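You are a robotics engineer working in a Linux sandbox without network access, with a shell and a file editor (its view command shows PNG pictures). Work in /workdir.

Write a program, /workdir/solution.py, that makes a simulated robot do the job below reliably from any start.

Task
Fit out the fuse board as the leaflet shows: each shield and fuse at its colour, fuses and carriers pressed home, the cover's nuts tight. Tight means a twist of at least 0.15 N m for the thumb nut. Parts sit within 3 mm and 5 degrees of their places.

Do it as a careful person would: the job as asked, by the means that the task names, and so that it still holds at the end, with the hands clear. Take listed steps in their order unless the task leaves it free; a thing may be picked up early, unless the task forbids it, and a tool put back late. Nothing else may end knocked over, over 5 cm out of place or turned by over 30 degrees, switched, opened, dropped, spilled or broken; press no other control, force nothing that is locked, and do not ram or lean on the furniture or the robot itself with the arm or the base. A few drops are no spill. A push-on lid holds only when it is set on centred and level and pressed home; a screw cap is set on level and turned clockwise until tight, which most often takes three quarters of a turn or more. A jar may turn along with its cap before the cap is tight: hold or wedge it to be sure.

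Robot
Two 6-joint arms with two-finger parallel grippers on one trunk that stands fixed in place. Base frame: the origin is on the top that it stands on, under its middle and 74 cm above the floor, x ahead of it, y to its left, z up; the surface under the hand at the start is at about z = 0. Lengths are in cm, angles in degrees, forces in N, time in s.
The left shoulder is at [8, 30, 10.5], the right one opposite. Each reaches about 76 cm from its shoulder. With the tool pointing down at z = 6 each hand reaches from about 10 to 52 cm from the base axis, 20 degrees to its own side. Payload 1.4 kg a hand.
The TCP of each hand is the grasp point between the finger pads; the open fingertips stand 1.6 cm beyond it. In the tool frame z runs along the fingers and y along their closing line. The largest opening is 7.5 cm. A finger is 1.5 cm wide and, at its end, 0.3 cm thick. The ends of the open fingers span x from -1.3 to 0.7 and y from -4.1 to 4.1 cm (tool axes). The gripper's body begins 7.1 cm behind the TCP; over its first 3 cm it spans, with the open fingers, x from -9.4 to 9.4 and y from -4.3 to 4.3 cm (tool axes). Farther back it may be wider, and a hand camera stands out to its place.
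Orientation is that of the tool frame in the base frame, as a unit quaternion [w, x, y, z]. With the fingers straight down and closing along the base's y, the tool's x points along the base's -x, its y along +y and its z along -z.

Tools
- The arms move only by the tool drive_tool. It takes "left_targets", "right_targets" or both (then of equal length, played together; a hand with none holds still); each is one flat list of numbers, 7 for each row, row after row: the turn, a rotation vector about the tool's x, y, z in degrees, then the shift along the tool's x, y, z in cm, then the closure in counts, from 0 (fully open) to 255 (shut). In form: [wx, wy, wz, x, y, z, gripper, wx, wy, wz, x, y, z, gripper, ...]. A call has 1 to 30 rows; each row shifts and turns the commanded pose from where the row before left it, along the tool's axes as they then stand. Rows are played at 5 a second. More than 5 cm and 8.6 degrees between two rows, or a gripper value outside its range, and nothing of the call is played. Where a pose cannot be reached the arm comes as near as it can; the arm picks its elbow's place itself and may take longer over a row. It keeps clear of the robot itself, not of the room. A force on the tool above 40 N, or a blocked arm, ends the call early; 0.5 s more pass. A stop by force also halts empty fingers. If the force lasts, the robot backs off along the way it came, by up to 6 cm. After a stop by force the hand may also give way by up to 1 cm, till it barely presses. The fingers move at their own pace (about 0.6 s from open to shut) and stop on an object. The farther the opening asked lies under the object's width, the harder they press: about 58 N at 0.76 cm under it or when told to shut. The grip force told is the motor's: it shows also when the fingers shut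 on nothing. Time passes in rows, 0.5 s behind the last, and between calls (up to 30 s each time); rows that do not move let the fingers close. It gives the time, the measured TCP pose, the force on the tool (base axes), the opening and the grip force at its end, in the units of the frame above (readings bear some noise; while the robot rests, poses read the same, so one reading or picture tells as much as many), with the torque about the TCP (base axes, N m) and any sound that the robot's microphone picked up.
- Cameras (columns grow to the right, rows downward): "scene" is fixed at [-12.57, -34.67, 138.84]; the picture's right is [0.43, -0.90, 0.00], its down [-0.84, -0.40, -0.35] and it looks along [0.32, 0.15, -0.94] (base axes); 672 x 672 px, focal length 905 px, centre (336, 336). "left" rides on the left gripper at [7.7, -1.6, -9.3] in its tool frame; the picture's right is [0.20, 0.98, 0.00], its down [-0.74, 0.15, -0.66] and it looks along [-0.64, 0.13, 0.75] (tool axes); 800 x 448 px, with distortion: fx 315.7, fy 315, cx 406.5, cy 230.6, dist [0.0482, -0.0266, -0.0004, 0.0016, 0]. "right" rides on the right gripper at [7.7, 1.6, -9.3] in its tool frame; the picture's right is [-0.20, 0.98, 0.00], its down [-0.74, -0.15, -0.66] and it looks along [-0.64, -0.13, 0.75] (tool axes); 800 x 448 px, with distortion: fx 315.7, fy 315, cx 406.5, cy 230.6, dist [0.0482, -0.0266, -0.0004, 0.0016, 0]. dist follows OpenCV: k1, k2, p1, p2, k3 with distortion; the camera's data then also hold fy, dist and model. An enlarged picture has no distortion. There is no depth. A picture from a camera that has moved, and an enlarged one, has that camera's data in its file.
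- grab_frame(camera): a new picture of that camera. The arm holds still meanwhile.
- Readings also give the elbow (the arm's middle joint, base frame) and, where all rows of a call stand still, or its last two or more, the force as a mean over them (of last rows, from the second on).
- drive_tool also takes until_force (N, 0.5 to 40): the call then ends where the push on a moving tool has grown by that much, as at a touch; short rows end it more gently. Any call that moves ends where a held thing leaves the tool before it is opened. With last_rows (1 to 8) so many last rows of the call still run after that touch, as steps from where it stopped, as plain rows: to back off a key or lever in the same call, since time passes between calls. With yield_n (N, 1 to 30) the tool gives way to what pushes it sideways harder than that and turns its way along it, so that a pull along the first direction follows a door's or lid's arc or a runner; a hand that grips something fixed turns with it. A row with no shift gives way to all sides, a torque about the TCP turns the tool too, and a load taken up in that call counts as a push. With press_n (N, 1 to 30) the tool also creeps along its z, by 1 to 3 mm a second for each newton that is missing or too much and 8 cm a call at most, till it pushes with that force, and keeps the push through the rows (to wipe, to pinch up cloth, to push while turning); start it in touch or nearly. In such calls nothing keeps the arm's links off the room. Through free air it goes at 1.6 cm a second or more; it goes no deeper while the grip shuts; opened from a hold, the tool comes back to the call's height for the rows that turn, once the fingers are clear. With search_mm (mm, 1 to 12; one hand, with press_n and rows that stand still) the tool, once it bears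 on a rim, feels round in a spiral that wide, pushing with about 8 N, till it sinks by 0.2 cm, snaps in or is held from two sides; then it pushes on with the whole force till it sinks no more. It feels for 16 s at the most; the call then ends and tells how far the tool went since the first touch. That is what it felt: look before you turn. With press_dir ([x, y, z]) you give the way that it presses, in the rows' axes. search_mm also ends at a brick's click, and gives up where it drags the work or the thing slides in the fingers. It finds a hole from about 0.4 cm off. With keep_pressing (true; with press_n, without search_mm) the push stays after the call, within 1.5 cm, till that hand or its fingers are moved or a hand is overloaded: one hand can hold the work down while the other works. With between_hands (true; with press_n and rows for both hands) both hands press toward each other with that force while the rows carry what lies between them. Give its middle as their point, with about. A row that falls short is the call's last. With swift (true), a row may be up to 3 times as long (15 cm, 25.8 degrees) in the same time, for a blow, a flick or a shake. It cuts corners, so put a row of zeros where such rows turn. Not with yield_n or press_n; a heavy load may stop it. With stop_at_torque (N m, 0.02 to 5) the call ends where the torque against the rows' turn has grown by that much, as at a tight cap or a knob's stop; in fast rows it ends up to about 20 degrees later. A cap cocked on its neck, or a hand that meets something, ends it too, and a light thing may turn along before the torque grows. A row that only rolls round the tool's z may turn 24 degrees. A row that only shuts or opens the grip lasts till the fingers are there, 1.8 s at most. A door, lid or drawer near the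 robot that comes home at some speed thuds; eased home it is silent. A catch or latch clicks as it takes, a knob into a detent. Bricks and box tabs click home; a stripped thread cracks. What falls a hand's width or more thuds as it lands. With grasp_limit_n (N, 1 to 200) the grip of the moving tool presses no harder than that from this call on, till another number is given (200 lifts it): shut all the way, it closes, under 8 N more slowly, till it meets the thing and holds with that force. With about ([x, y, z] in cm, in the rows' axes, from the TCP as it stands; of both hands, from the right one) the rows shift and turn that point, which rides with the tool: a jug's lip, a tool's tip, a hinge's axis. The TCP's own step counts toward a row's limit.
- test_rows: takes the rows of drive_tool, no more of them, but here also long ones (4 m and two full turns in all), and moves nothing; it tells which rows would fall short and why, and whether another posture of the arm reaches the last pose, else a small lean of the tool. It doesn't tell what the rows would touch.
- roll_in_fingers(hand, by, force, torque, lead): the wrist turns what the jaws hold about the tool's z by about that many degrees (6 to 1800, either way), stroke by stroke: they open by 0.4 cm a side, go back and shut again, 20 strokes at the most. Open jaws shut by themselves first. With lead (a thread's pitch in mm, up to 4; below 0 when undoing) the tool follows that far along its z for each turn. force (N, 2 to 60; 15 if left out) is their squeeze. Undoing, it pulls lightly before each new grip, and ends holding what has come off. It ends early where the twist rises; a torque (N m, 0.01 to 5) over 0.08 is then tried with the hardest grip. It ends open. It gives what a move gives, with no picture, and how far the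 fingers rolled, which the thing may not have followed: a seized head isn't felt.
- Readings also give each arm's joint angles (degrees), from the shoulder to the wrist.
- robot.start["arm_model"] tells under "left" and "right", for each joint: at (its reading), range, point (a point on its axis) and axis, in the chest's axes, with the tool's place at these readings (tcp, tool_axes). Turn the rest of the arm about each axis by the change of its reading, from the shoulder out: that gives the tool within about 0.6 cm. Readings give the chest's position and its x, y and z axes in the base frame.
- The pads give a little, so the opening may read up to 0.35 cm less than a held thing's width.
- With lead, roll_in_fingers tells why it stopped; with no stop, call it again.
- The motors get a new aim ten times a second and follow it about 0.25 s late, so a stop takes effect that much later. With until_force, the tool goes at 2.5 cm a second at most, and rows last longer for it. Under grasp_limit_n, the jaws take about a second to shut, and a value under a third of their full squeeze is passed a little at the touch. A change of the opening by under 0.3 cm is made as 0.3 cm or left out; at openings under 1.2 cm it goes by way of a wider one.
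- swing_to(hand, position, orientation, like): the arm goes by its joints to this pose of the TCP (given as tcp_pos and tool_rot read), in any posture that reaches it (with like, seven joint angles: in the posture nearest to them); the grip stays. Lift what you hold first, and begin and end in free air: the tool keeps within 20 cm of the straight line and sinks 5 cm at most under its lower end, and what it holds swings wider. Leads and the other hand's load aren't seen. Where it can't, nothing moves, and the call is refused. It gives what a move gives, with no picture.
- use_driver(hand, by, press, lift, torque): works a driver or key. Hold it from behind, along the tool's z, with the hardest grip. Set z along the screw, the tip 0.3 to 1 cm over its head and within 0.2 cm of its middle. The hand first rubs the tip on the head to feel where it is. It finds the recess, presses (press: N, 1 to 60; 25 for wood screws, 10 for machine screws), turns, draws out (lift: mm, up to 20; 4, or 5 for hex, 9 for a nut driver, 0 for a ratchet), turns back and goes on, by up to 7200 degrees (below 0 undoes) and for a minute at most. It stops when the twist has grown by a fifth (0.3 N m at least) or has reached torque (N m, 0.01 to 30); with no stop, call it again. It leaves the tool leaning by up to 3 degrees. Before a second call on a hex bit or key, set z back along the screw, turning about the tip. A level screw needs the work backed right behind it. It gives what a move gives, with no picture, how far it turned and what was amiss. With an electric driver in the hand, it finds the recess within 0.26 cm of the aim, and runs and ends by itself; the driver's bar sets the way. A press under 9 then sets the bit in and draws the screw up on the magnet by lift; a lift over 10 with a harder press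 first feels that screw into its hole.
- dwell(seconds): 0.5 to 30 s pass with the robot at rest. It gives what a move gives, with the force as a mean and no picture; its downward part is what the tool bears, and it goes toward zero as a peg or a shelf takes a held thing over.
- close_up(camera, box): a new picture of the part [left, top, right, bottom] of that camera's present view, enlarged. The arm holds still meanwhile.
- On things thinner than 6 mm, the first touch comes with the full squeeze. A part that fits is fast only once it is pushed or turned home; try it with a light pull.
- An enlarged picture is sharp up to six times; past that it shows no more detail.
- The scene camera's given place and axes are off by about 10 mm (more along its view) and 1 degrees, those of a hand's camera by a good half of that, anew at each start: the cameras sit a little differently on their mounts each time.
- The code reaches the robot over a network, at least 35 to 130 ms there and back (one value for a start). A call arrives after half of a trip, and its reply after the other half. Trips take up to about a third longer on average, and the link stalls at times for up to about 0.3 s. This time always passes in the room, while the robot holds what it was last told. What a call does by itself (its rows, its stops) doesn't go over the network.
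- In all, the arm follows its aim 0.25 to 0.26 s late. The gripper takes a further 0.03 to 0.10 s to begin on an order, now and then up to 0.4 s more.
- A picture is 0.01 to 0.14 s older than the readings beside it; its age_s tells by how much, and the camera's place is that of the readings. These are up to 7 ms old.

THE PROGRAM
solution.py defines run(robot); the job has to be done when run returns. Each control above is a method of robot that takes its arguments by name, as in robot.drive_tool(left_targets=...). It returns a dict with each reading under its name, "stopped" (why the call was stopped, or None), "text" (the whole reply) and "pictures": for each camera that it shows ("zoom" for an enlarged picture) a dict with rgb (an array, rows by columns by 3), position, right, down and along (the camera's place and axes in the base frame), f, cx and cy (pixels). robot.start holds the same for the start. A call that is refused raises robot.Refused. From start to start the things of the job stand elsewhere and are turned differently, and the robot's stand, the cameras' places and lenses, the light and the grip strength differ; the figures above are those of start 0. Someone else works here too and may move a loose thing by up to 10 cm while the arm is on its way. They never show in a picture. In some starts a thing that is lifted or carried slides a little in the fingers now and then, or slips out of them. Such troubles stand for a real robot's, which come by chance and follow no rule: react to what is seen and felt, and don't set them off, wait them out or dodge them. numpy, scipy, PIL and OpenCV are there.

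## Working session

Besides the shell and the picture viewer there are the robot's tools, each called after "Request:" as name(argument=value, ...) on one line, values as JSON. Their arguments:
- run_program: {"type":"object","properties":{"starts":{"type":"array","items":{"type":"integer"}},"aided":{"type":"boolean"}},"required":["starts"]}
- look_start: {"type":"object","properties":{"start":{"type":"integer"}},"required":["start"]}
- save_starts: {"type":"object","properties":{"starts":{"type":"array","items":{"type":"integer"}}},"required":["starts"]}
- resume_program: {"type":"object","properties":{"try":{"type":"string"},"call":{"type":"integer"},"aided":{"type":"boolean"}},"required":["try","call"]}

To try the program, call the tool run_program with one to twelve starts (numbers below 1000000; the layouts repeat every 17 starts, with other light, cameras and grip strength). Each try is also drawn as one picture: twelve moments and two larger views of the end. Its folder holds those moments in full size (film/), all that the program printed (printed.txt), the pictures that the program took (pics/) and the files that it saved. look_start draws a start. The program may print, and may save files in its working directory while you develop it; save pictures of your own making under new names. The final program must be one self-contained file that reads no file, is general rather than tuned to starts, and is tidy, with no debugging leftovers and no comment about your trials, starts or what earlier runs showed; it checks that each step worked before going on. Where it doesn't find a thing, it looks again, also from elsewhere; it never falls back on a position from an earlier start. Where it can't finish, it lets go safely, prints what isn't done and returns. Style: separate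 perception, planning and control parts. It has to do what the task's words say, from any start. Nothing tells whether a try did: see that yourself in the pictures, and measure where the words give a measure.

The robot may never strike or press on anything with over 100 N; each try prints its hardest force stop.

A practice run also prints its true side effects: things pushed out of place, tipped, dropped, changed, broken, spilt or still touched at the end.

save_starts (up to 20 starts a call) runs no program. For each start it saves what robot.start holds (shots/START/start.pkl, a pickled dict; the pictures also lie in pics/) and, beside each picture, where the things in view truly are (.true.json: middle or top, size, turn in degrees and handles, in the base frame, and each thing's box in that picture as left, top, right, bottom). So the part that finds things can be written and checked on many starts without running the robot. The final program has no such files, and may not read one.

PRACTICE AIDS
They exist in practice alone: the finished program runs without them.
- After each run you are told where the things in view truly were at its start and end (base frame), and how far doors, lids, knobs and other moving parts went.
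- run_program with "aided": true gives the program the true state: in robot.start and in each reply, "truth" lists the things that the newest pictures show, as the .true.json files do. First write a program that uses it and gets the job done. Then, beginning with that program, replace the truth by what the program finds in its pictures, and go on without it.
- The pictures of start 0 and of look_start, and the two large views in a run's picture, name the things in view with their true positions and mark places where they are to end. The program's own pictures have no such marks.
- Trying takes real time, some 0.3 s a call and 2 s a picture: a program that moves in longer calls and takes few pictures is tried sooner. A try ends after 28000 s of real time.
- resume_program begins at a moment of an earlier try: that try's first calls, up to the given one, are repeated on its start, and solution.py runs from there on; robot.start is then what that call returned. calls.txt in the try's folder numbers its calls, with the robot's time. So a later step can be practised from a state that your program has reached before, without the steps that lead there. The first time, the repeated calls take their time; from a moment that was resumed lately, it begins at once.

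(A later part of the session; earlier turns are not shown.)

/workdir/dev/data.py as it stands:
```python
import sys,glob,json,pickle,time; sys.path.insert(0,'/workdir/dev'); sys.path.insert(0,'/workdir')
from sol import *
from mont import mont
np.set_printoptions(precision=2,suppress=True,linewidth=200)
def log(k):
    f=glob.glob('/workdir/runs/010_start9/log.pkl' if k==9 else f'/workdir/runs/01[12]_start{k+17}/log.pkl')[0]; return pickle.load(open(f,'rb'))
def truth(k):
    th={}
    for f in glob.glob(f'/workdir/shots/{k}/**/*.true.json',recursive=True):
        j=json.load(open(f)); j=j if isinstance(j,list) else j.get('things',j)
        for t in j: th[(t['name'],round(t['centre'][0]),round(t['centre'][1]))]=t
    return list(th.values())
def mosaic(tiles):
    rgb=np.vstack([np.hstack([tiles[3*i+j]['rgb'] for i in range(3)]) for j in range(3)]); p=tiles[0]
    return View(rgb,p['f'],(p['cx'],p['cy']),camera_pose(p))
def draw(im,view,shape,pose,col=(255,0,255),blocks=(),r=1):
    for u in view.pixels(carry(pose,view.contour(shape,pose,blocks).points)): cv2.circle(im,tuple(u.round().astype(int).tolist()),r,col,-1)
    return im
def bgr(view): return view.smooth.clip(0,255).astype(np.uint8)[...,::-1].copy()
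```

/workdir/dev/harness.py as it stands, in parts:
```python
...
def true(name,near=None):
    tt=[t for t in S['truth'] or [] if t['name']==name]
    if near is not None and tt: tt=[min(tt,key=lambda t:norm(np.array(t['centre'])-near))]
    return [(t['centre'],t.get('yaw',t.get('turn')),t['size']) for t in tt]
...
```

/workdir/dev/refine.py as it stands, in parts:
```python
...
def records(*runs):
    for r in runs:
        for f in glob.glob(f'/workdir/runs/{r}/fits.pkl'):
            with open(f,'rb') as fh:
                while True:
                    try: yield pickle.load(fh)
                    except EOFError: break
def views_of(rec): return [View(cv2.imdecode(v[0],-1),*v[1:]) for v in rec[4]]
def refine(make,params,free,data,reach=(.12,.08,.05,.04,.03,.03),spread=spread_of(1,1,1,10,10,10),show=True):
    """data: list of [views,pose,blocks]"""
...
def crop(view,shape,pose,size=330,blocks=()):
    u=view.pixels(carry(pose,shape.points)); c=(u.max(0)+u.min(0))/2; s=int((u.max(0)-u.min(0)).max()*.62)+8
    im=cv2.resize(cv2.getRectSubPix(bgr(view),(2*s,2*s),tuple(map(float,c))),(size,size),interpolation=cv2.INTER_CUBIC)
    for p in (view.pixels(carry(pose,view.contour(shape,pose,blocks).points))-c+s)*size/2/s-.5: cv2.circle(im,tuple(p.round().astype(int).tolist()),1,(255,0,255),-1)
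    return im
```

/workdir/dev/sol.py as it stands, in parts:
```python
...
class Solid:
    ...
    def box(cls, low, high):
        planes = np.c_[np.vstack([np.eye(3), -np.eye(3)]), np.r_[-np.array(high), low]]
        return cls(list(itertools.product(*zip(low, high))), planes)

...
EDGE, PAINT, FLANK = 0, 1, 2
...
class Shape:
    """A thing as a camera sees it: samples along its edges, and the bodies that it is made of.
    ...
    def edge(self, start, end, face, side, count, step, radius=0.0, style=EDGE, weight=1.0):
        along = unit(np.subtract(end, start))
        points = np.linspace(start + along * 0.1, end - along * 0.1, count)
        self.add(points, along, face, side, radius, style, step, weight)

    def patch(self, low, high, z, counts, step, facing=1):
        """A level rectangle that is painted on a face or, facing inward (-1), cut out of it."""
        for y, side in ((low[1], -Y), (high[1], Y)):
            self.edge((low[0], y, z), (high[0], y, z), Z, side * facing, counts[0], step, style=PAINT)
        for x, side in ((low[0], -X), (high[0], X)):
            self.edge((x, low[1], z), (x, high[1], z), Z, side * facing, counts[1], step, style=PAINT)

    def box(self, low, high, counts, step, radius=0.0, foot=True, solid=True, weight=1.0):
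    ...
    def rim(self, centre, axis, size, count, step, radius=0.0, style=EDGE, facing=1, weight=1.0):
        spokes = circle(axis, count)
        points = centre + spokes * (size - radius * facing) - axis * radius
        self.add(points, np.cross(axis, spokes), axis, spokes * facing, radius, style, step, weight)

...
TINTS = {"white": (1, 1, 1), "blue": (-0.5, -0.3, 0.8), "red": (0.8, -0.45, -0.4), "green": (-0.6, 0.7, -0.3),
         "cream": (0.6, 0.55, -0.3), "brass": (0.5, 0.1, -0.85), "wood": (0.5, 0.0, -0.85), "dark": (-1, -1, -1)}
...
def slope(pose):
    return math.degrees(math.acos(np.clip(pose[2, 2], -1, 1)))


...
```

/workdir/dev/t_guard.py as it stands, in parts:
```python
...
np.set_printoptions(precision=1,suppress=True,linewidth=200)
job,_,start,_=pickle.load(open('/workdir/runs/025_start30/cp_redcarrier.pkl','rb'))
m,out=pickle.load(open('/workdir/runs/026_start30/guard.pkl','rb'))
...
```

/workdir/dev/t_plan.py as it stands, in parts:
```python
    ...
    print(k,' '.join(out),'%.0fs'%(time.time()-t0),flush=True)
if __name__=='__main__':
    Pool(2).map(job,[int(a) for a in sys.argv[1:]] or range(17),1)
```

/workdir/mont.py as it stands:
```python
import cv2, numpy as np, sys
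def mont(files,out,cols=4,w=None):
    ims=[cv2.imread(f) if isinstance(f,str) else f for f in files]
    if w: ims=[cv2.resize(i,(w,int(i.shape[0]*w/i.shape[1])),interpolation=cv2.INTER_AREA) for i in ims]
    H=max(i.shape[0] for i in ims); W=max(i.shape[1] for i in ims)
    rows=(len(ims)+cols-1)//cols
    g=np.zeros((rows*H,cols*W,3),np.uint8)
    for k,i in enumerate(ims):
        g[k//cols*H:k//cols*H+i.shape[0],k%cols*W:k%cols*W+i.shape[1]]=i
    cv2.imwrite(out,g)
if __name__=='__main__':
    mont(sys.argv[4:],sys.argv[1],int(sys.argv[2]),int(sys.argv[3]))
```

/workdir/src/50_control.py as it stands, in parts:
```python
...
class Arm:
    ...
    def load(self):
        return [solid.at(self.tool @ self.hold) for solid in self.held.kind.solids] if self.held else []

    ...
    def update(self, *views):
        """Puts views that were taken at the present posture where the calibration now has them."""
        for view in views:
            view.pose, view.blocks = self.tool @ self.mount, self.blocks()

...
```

```bash
cd /workdir; cut -c1-170 runs/027_start30/log.txt | head -90; cat runs/027_start30/printed.txt
```

```text
[835] == green carrier
[837]    choose carrier [ 12.88 -42.83   1.75] right cost 0.3 open 6.2 skew 0 lean 0 direct
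[841]    observe 0.1s 
[842]    thing r 0.97 [ 12.57 -42.92   1.77] slope 0.3 yaw 19.1 
[845]    thing r 0.94 [ 12.52 -42.91   1.7 ] slope 0.5 yaw 19.0 
[850]    held r 0.88 [ 12.44 -42.97   3.98] slope 0.8 yaw 19.0 grip [ 0.07 -0.02  1.75 -0.21  0.27 -0.03] w 4.59
[854]    board r 0.74 [ 32.53 -29.1   -0.14] slope 0.1 yaw -89.3 off [-0.03 -0.01 -0.11  0.06 -0.08 -0.11] B [ 32.55 -29.15 -89.15]
[855]    held r 0.74 [ 32.65 -34.23  10.84] slope 1.9 yaw -88.9 grip [ 0.06 -0.02  1.64  0.21 -1.49  0.31] w 4.59
[859]    board r 0.77 [ 32.53 -29.11  -0.11] slope 0.2 yaw -89.2 off [-0.03 -0.01 -0.1   0.11 -0.22 -0.02] B [ 32.56 -29.15 -89.15]
[860]    held r 0.65 [ 32.6  -34.24   9.9 ] slope 1.6 yaw -89.7 grip [ 0.09 -0.03  1.72 -0.28  0.23 -0.15] w 4.59
[865]    board r 0.77 [ 32.57 -29.1   -0.09] slope 0.2 yaw -89.2 off [-0.03  0.01 -0.08  0.07 -0.15 -0.06] B [ 32.56 -29.14 -89.15]
[866]    held r 0.70 [ 32.58 -34.13  10.04] slope 0.3 yaw -89.0 grip [ 0.09 -0.02  1.72 -0.24  0.36 -0.03] w 4.59
[880]    lower 0.81 z 9.17 F [1.1 0.1 2.7]
[881]    press  z 8.40 F [ 1.45  0.66 21.06]
[882]    press  z 8.53 F [0.62 0.62 2.81]
[886]    board r 0.77 [ 32.56 -29.07  -0.04] slope 0.2 yaw -89.1 off [-0.05  0.   -0.04  0.04 -0.17  0.  ] B [ 32.56 -29.14 -89.15]
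[887]    seated r 0.91 [ 32.68 -34.03   6.98] slope 0.2 yaw -89.2 
[887] >> seated carrier [-0.14  0.05  0.2   0.1   0.13 -0.06] [([32.5, -35.1, 6.8], 90.0, [2.7, 4.6, 3.2])]
[887] checkpoint greencarrier
[887] == cover
[887]    choose cover [ 35.18 -61.82   2.6 ] right cost 0.7 open 6.4 skew 0 lean 10 direct
[890]    observe 0.9s 
[891]    thing r 0.79 [ 35.21 -62.05   2.58] slope 0.3 yaw 90.5 
[893]    thing r 0.73 [ 35.11 -62.05   2.6 ] slope 0.9 yaw 90.2 
[895]    thing r 0.75 [ 35.08 -62.03   2.65] slope 0.9 yaw 90.1 
[897]    thing r 0.70 [ 35.08 -62.01   2.61] slope 0.6 yaw 89.9 
[899]    thing r 0.73 [ 35.11 -61.99   2.57] slope 0.1 yaw 90.0 
[905]    held r 0.69 [ 35.1  -61.92   4.62] slope 0.2 yaw 90.0 grip [-0.01  0.24  2.73  7.92 -7.85 89.81] w 4.96
[906]    .. drive_tool sound: None stopped: stopped in row 7 (right hand): the held thing left the tool; the commanded pose is now the measured one
[906] !! Trying again: the right arm stopped: stopped in row 7 (right hand): the held thing left the tool; the commanded pose is now the measured one
[908]    held r 0.14 [ 39.04 -49.67  12.26] slope 41.3 yaw 90.3 grip [-0.01  0.24  2.73  7.92 -7.85 89.81] w 0.00
[911]    observe 0.9s cover [38.6, -54.5, 2.6] 0.74
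[912]    observe 0.0s 
[913]    observe 0.0s 
[914]    observe 0.0s 
[914]    choose cover [ 38.64 -54.51   2.6 ] right cost 0.7 open 6.4 skew 0 lean 10 direct
[917]    observe 0.9s 
[918]    thing r 0.71 [ 38.36 -54.33   3.11] slope 3.9 yaw 94.4 
[920]    thing r 0.65 [ 38.39 -54.16   3.12] slope 2.5 yaw 92.8 
[926]    held r 0.36 [ 38.12 -54.04   4.85] slope 1.0 yaw 91.6 grip [ 0.01  0.15  2.78  7.99 -7.91 89.73] w 5.01
[926] !! Trying again: the cover doesn't show in the hand
[927]    held r 0.37 [ 37.1  -54.17   5.05] slope 22.5 yaw 91.9 grip [ 0.01  0.15  2.78  7.99 -7.91 89.73] w 5.01
[930]    observe 0.7s cover [38.6, -54.0, 2.6] 0.67
[931]    observe 0.5s 
[932]    observe 0.6s 
[933]    observe 0.4s 
[933]    choose cover [ 38.59 -54.06   2.6 ] right cost 0.7 open 6.4 skew 0 lean 10 direct
[936]    observe 0.8s 
[937]    thing r 0.77 [ 38.14 -53.95   3.08] slope 3.9 yaw 93.8 
[939]    thing r 0.65 [ 38.22 -53.77   3.04] slope 2.5 yaw 92.3 
[941]    thing r 0.66 [ 38.11 -53.95   2.98] slope 4.0 yaw 94.1 
[946]    held r 0.22 [ 37.37 -54.12   5.41] slope 1.6 yaw 93.6 grip [ 0.02  0.15  2.82  7.87 -7.95 89.89] w 5.01
[946] !! Trying again: the cover doesn't show in the hand
[947]    held r 0.24 [ 37.37 -54.12   5.4 ] slope 1.5 yaw 93.6 grip [ 0.02  0.15  2.82  7.87 -7.95 89.89] w 5.01
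[950]    observe 0.8s cover [37.5, -54.0, 3.2] 0.61
[951]    observe 0.5s 
[952]    observe 0.7s 
[953]    observe 0.5s 
[953]    choose cover [ 37.98 -54.11   2.6 ] right cost 0.7 open 6.4 skew 0 lean 10 direct
[956]    observe 0.9s 
[957]    thing r 0.78 [ 37.57 -54.04   3.08] slope 4.1 yaw 95.5 
[959]    thing r 0.57 [ 37.62 -53.88   3.  ] slope 3.0 yaw 94.2 
[961]    thing r 0.48 [ 37.39 -53.61   3.03] slope 1.7 yaw 94.4 
[961] !! Trying again: the cover has gone
[962]    observe 0.8s cover [37.8, -54.1, 2.6] 0.67
[963]    observe 0.5s 
[964]    observe 0.7s 
[965]    observe 0.5s 
[965]    choose cover [ 37.83 -54.15   2.6 ] right cost 0.7 open 6.4 skew 0 lean 10 direct
[968]    observe 0.9s 
[969]    thing r 0.76 [ 37.55 -54.04   2.94] slope 4.2 yaw 95.6 
[971]    thing r 0.58 [ 37.58 -53.88   2.84] slope 3.0 yaw 94.2 
[977]    held r 0.37 [ 37.1  -54.23   5.14] slope 0.7 yaw 93.1 grip [-0.01  0.19  2.92  7.9  -7.79 89.67] w 5.01
[977] !! Trying again: the cover doesn't show in the hand
[978]    held r 0.39 [ 36.64 -54.3    4.64] slope 24.1 yaw 93.4 grip [-0.01  0.19  2.92  7.9  -7.79 89.67] w 5.01
[981]    observe 0.8s cover [38.1, -54.2, 2.6] 0.68
[982]    observe 0.5s 
[983]    observe 0.8s 
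[984]    observe 0.5s 
[984]    choose cover [ 38.1  -54.19   2.6 ] right cost 0.7 open 6.4 skew 0 lean 10 direct
[987]    observe 0.9s 
[988]    thing r 0.76 [ 37.76 -54.15   2.89] slope 4.0 yaw 95.0 
[990]    thing r 0.57 [ 37.85 -53.93   2.84] slope 2.1 yaw 93.3 
[992]    thing r 0.66 [ 37.79 -54.12   2.88] slope 3.6 yaw 94.7 
[998]    held r 0.28 [ 37.47 -54.11   4.8 ] slope 1.3 yaw 92.0 grip [ 0.05  0.14  2.76  7.89 -7.84 89.81] w 5.01
[998] !! Trying again: the cover doesn't show in the hand
[999]    held r 0.28 [ 37.49 -54.12   4.78] slope 1.1 yaw 91.9 grip [ 0.05  0.14  2.76  7.89 -7.84 89.81] w 5.01
[1002]    observe 0.8s cover [38.3, -54.2, 2.6] 0.66
[1003]    observe 0.5s 
[1004]    observe 0.8s 
CRASH Setback("the cover couldn't be fitted") [('run', 11), ('run', 6), ('fill', 2007)]
```

```bash
cd /workdir && D=runs/027_start30/dbg; python3 mont.py v/a.png 3 660 $D/0891_*thing* $D/0899_*thing* $D/0905_*held* $D/0908_*held* $D/0911_*obs* $D/0918_*thing* $D/0920_*thing* $D/0926_*held* $D/0887_*seated*
```

```text
(no output)
```

View /workdir/v/a.png

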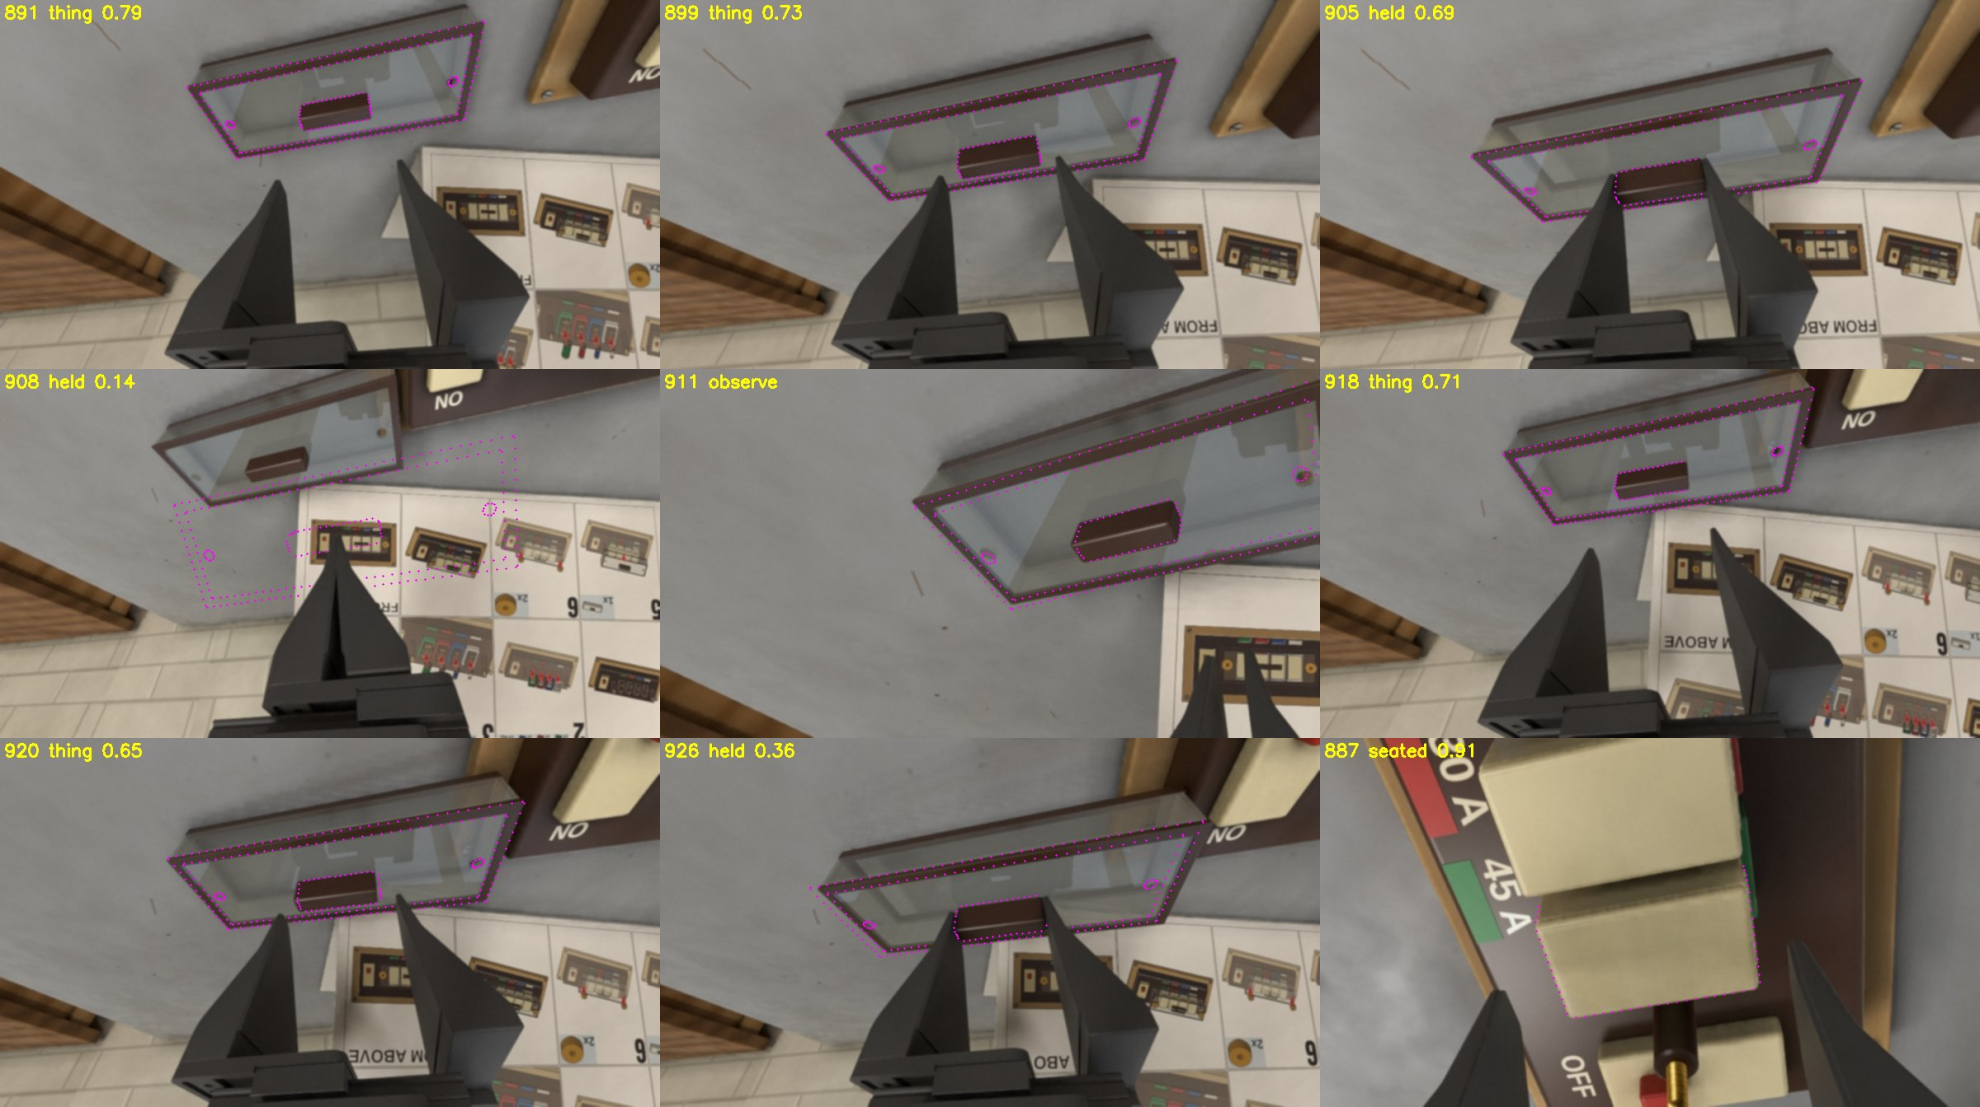

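```bash
cd /workdir && ls dev; sed -n 1,60p dev/refine.py; cat dev/r_cover.py 2>/dev/null; python3 - <<'E'
import pickle,cv2,numpy as np,sys
sys.path.insert(0,'dev'); from sol import *
f=open('runs/027_start30/fits.pkl','rb'); R=[]
while True:
    try: R.append(pickle.load(f))
    except EOFError: break
ims=[cv2.imdecode(r[4][0][0],1)[...,::-1] for r in R if r[1] in (899,905)]
cv2.imwrite('v/a.png',np.vstack([cv2.resize(im[20:290,160:700],None,fx=2.6,fy=2.6,interpolation=cv2.INTER_CUBIC)[::-1,::-1] for im in ims]))
E
```

```text
__pycache__
ba.pkl
ba.py
ba2.pkl
base.py
boardfit.py
clipfit.py
data.py
e_1.py
e_2.py
e_3.py
e_4.py
e_5.py
e_6.py
e_7.py
e_8.py
e_9.py
e_survey.py
edge0.py
fingerfit.py
fingerfit2.py
harness.py
kcal.py
kcal2.py
kin0.py
kobs.pkl
partfit.py
r_fuse.py
r_gamma.py
r_look.py
r_parts.py
refine.py
rough.py
sol.py
t_board.py
t_guard.py
t_parts.py
t_parts2.py
t_plan.py
t_world.py
ws.py
from data import *
import sol
def records(*runs):
    for r in runs:
        for f in glob.glob(f'/workdir/runs/{r}/fits.pkl'):
            with open(f,'rb') as fh:
                while True:
                    try: yield pickle.load(fh)
                    except EOFError: break
def views_of(rec): return [View(cv2.imdecode(v[0],-1),*v[1:]) for v in rec[4]]
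def refine(make,params,free,data,reach=(.12,.08,.05,.04,.03,.03),spread=spread_of(1,1,1,10,10,10),show=True):
    """data: list of [views,pose,blocks]"""
    params=dict(params)
    for r in reach:
        shape=make(**params); alts=[make(**{**params,k:params[k]+.004}) for k in free]; H=np.eye(len(free))*25.; g=np.zeros(len(free)); sc=[]; rms=[]
        for d in data:
            views,pose,blocks=d[:3]; f=fit(views,shape,pose,spread,r,blocks); d[1]=pose=f.pose; sc.append(f.score); A=[];Bm=[];M=[];Wt=[]
            for v in views:
                span=max(3,round(r*v.scale(pose[:3,3]))); e=find_edges(v,shape,pose,span,blocks)
                if e is None: continue
                idx=v.contour(shape,pose,blocks).index; m=misses(e,pose); cols=[]; base=v.pixels(carry(pose,e.points))
                for a in alts:
                    o=a.outline(carry(inverse(pose),v.eye)); P=np.full((len(a.points),3),np.nan); P[o.index]=o.points
                    cols.append(np.nan_to_num(dot(v.pixels(carry(pose,P[idx]))-base,e.normals)/.004))
                w=e.weights*e.found/(1+(m/max(1,span*.4))**2)**2; A.append(np.array(cols).T); Bm.append(v.rates(pose,e.points,e.normals)); M.append(m); Wt.append(w)
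            A,Bm,m,w=np.vstack(A),np.vstack(Bm),np.hstack(M),np.hstack(Wt); rms.append(np.sqrt((w*m*m).sum()/w.sum()))
            N=np.linalg.inv(Bm.T@(Bm*w[:,None])+np.linalg.inv(spread)); C=A.T@(Bm*w[:,None])
            H+=A.T@(A*w[:,None])-C@N@C.T; g+=A.T@(w*m)-C@N@(Bm.T@(w*m))
        for k,dv in zip(free,np.linalg.solve(H,g)): params[k]+=dv
    if show: print({k:round(float(params[k]),3) for k in free},'score %.2f rms %.2f'%(np.mean(sc),np.mean(rms)))
    return params
def crop(view,shape,pose,size=330,blocks=()):
    u=view.pixels(carry(pose,shape.points)); c=(u.max(0)+u.min(0))/2; s=int((u.max(0)-u.min(0)).max()*.62)+8
    im=cv2.resize(cv2.getRectSubPix(bgr(view),(2*s,2*s),tuple(map(float,c))),(size,size),interpolation=cv2.INTER_CUBIC)
    for p in (view.pixels(carry(pose,view.contour(shape,pose,blocks).points))-c+s)*size/2/s-.5: cv2.circle(im,tuple(p.round().astype(int).tolist()),1,(255,0,255),-1)
    return im
```

View /workdir/v/a.png

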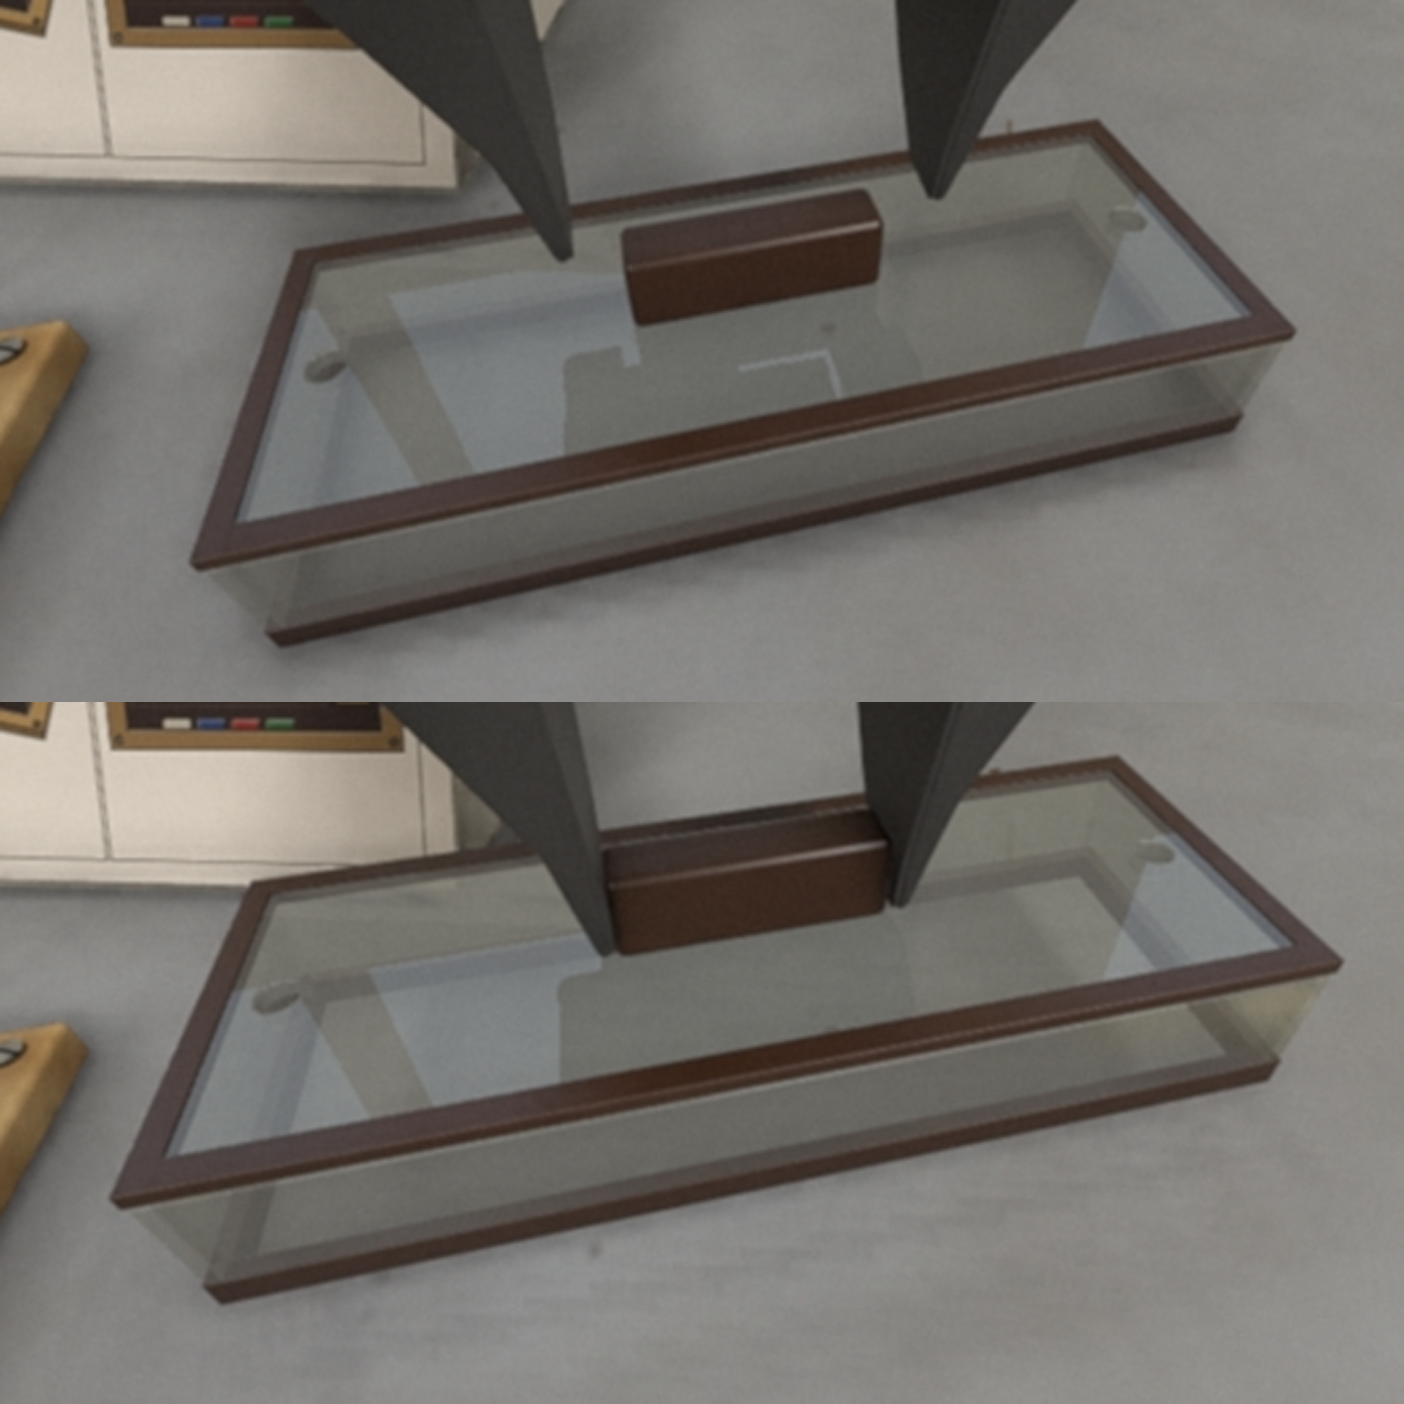

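```bash
cd /workdir && cat > dev/r_cover.py <<'E'
from refine import *
def cover(L=9.6,Wd=3.42,top=.75,th=.2,li=9.0,wi=2.87,hl=2.46,hw=.58,ht=2.6,hb=.8,bl=9.5,bw=3.35,b0=-2.6,b1=-2.2,hx=8.3,hr=.32,hz=.7):
    shape, step = Shape(), (-0.3, -0.68, -0.68)
    shape.box((-L,-Wd,top-th),(L,Wd,top),(30,12,0),step,0.03,False,False)
    shape.patch((-li,-wi),(li,wi),top,(30,10),step,-1)
    shape.box((-hl,-hw,hb),(hl,hw,ht),(14,4,4),step,0.15)
    for sign in (-1,1):
        for z,side,x,y in ((top-th,-Z,L,Wd),(b1,Z,bl,bw),(b0,-Z,bl,bw)):
            shape.edge((-x,sign*y,z),(x,sign*y,z),Y*sign,side,24,step,style=PAINT)
            shape.edge((sign*x,-y,z),(sign*x,y,z),X*sign,side,10,step,style=PAINT)
        shape.rim(np.array([sign*hx,0,hz]),Z,hr,12,TINTS['dark'],style=PAINT,weight=.5)
    return shape
if __name__=='__main__':
    import inspect
    P={k:v.default for k,v in inspect.signature(cover).parameters.items()}
    data=[[views_of(r),r[5].pose,r[6]] for r in records('027_start30') if r[3]=='cover' and r[5].score>.55]
    print(len(data))
    P=refine(cover,P,['bl','bw','b0','b1','th'],data,(.25,.15,.1))
    P=refine(cover,P,['Wd','th','li','wi','hl','hw','ht','hb','bl','bw','b0','b1'],data,(.12,.1,.08,.08))
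    P=refine(cover,P,['hx','hr','hz'],data,(.12,.1,.08,.08))
    for d in data[:6]: print(d[1][:3,3].round(2),round(slope(d[1]),1),end='; ')
    cv2.imwrite('/workdir/v/a.png',np.hstack([crop(d[0][0],cover(**P),d[1],900)[200:700] for d in (data[5],data[7])]))
    def carrier(a=1.36,b=2.3,c=1.59,r=.08):
        s=Shape(); s.box((-a,-b,-c),(a,b,c),(12,20,14),TINTS['cream'],r); return s
    print()
    for name in ('thing','held','seated'):
        data=[[views_of(r),r[5].pose,r[6]] for r in records('025_start30','027_start30') if r[3]=='carrier' and r[5].score>.6 and r[0]==name]
        print(name,len(data),end=' '); refine(carrier,dict(a=1.36,b=2.3,c=1.59,r=.08),['a','c','r'],data)
E
python3 dev/r_cover.py
```

```text
22
{'bl': 9.5, 'bw': 3.398, 'b0': -2.627, 'b1': -1.972, 'th': 0.19} score 0.87 rms 0.29
{'Wd': 3.473, 'th': 0.131, 'li': 9.017, 'wi': 2.892, 'hl': 2.465, 'hw': 0.562, 'ht': 2.508, 'hb': 0.778, 'bl': 9.5, 'bw': 3.333, 'b0': -2.734, 'b1': -2.091} score 0.90 rms 0.23
{'hx': 8.274, 'hr': 0.346, 'hz': 0.716} score 0.91 rms 0.22
[ 35.23 -62.05   2.56] 0.8; [ 35.16 -62.05   2.6 ] 0.5; [ 35.13 -62.04   2.64] 0.6; [ 35.12 -62.02   2.61] 0.7; [ 35.1  -62.     2.59] 0.7; [ 35.1  -61.92   4.62] 0.3; 
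thing 18 {'a': 1.362, 'c': 1.571, 'r': 0.057} score 0.88 rms 0.26
held 11 {'a': 1.348, 'c': 1.572, 'r': -0.001} score 0.77 rms 0.24
seated 3 {'a': 1.406, 'c': 1.591, 'r': 0.125} score 0.93 rms 0.22
```

View /workdir/v/a.png

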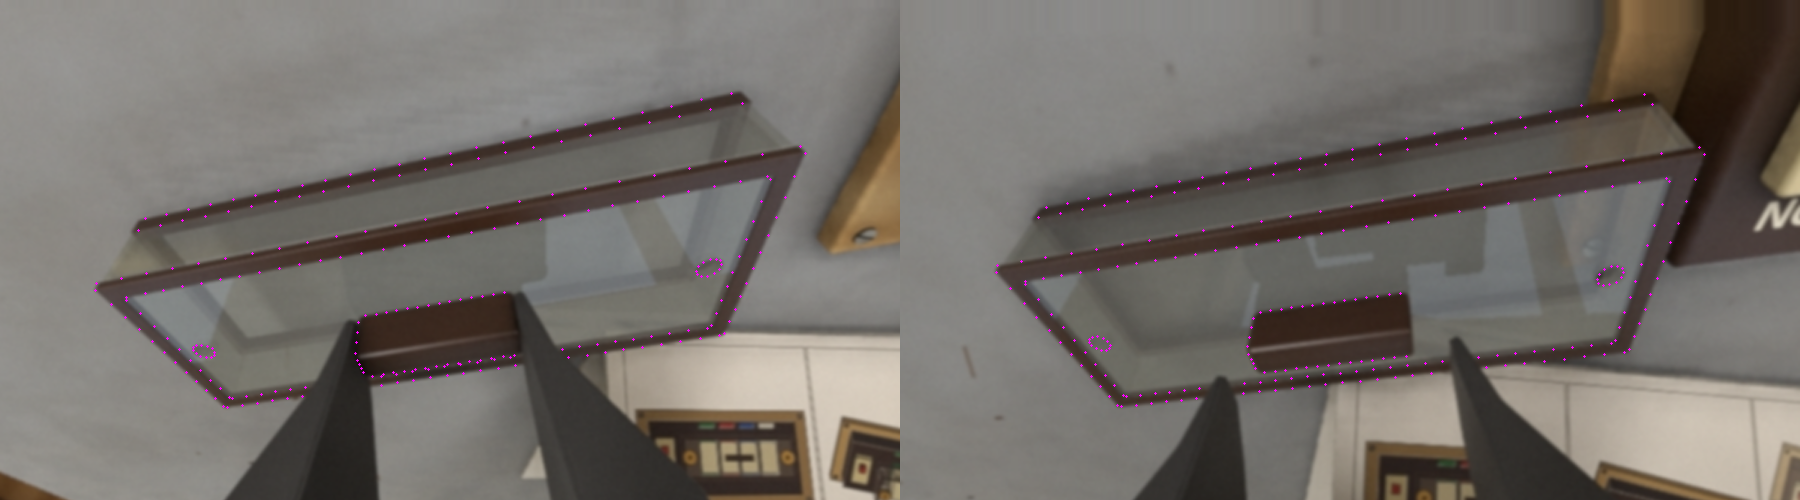

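```bash
cd /workdir && cat > /tmp/r.py <<'E'
import sys; sys.path.insert(0,'/workdir/dev')
from r_cover import *
import inspect
P={k:v.default for k,v in inspect.signature(cover).parameters.items()}; P.update(b1=-2.0,th=.15,hx=8.3,hr=.34)
data=[[views_of(r),r[5].pose,r[6]] for r in records('027_start30') if r[3]=='cover' and r[5].score>.55]
P=refine(cover,P,['bw','b1','th'],data,(.25,.15,.1),show=False)
P=refine(cover,P,['Wd','top','th','li','wi','hl','hw','hb','bw','b1','hz'],data,(.12,.1,.08,.08,.08,.08))
for d in data[:6]: print(d[1][:3,3].round(2),round(slope(d[1]),1),end='; ')
E
python3 /tmp/r.py; echo; python3 - <<'E'
import json,glob
j=json.load(open(sorted(glob.glob('/workdir/shots/0/pics/*scene.true.json'))[0]))
for t in (j if isinstance(j,list) else j.get('things',[])):
    if t['name'] in('fuse cover','thumb nut','fuse carrier'): print(t)
E
```

```text
{'Wd': 3.473, 'top': 0.845, 'th': 0.135, 'li': 9.019, 'wi': 2.894, 'hl': 2.465, 'hw': 0.564, 'hb': 0.873, 'bw': 3.352, 'b1': -1.96, 'hz': 0.797} score 0.91 rms 0.22
[ 35.23 -62.05   2.46] 0.8; [ 35.16 -62.05   2.5 ] 0.5; [ 35.14 -62.04   2.54] 0.6; [ 35.12 -62.02   2.51] 0.7; [ 35.1  -62.     2.49] 0.8; [ 35.1  -61.92   4.53] 0.4; 
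{'name': 'fuse cover', 'centre': [37.6, -43.1, 2.6], 'size': [19.2, 6.8, 5.2], 'yaw': -67.0, 'tilt': 0, 'foot_top_z': [0.0, 5.2], 'box': [453, 369, 580, 420]}
{'name': 'fuse carrier', 'centre': [16.3, -21.5, 1.6], 'size': [2.7, 4.6, 3.2], 'yaw': -162.0, 'tilt': 0, 'foot_top_z': [0.0, 3.3], 'box': [319, 446, 351, 471]}
{'name': 'fuse carrier', 'centre': [22.5, -35.8, 1.6], 'size': [2.7, 4.6, 3.2], 'yaw': -54.0, 'tilt': 0, 'foot_top_z': [0.0, 3.3], 'box': [423, 442, 449, 479]}
{'name': 'fuse carrier', 'centre': [21.8, -42.5, 1.6], 'size': [2.7, 4.6, 3.2], 'yaw': 97.0, 'tilt': 0, 'foot_top_z': [0.0, 3.3], 'box': [461, 464, 488, 501]}
{'name': 'fuse carrier', 'centre': [20.1, -49.6, 1.6], 'size': [2.7, 4.6, 3.2], 'yaw': -111.0, 'tilt': 0, 'foot_top_z': [0.0, 3.3], 'box': [496, 493, 533, 531]}
{'name': 'thumb nut', 'centre': [18.5, 25.1, 0.7], 'size': [2.1, 2.1, 1.4], 'yaw': 136.0, 'tilt': 0, 'foot_top_z': [0.0, 1.4], 'box': [74, 323, 89, 338]}
{'name': 'thumb nut', 'centre': [11.6, 23.8, 0.7], 'size': [2.1, 2.1, 1.4], 'yaw': -113.0, 'tilt': 0, 'foot_top_z': [0.0, 1.4], 'box': [59, 362, 74, 378]}
```

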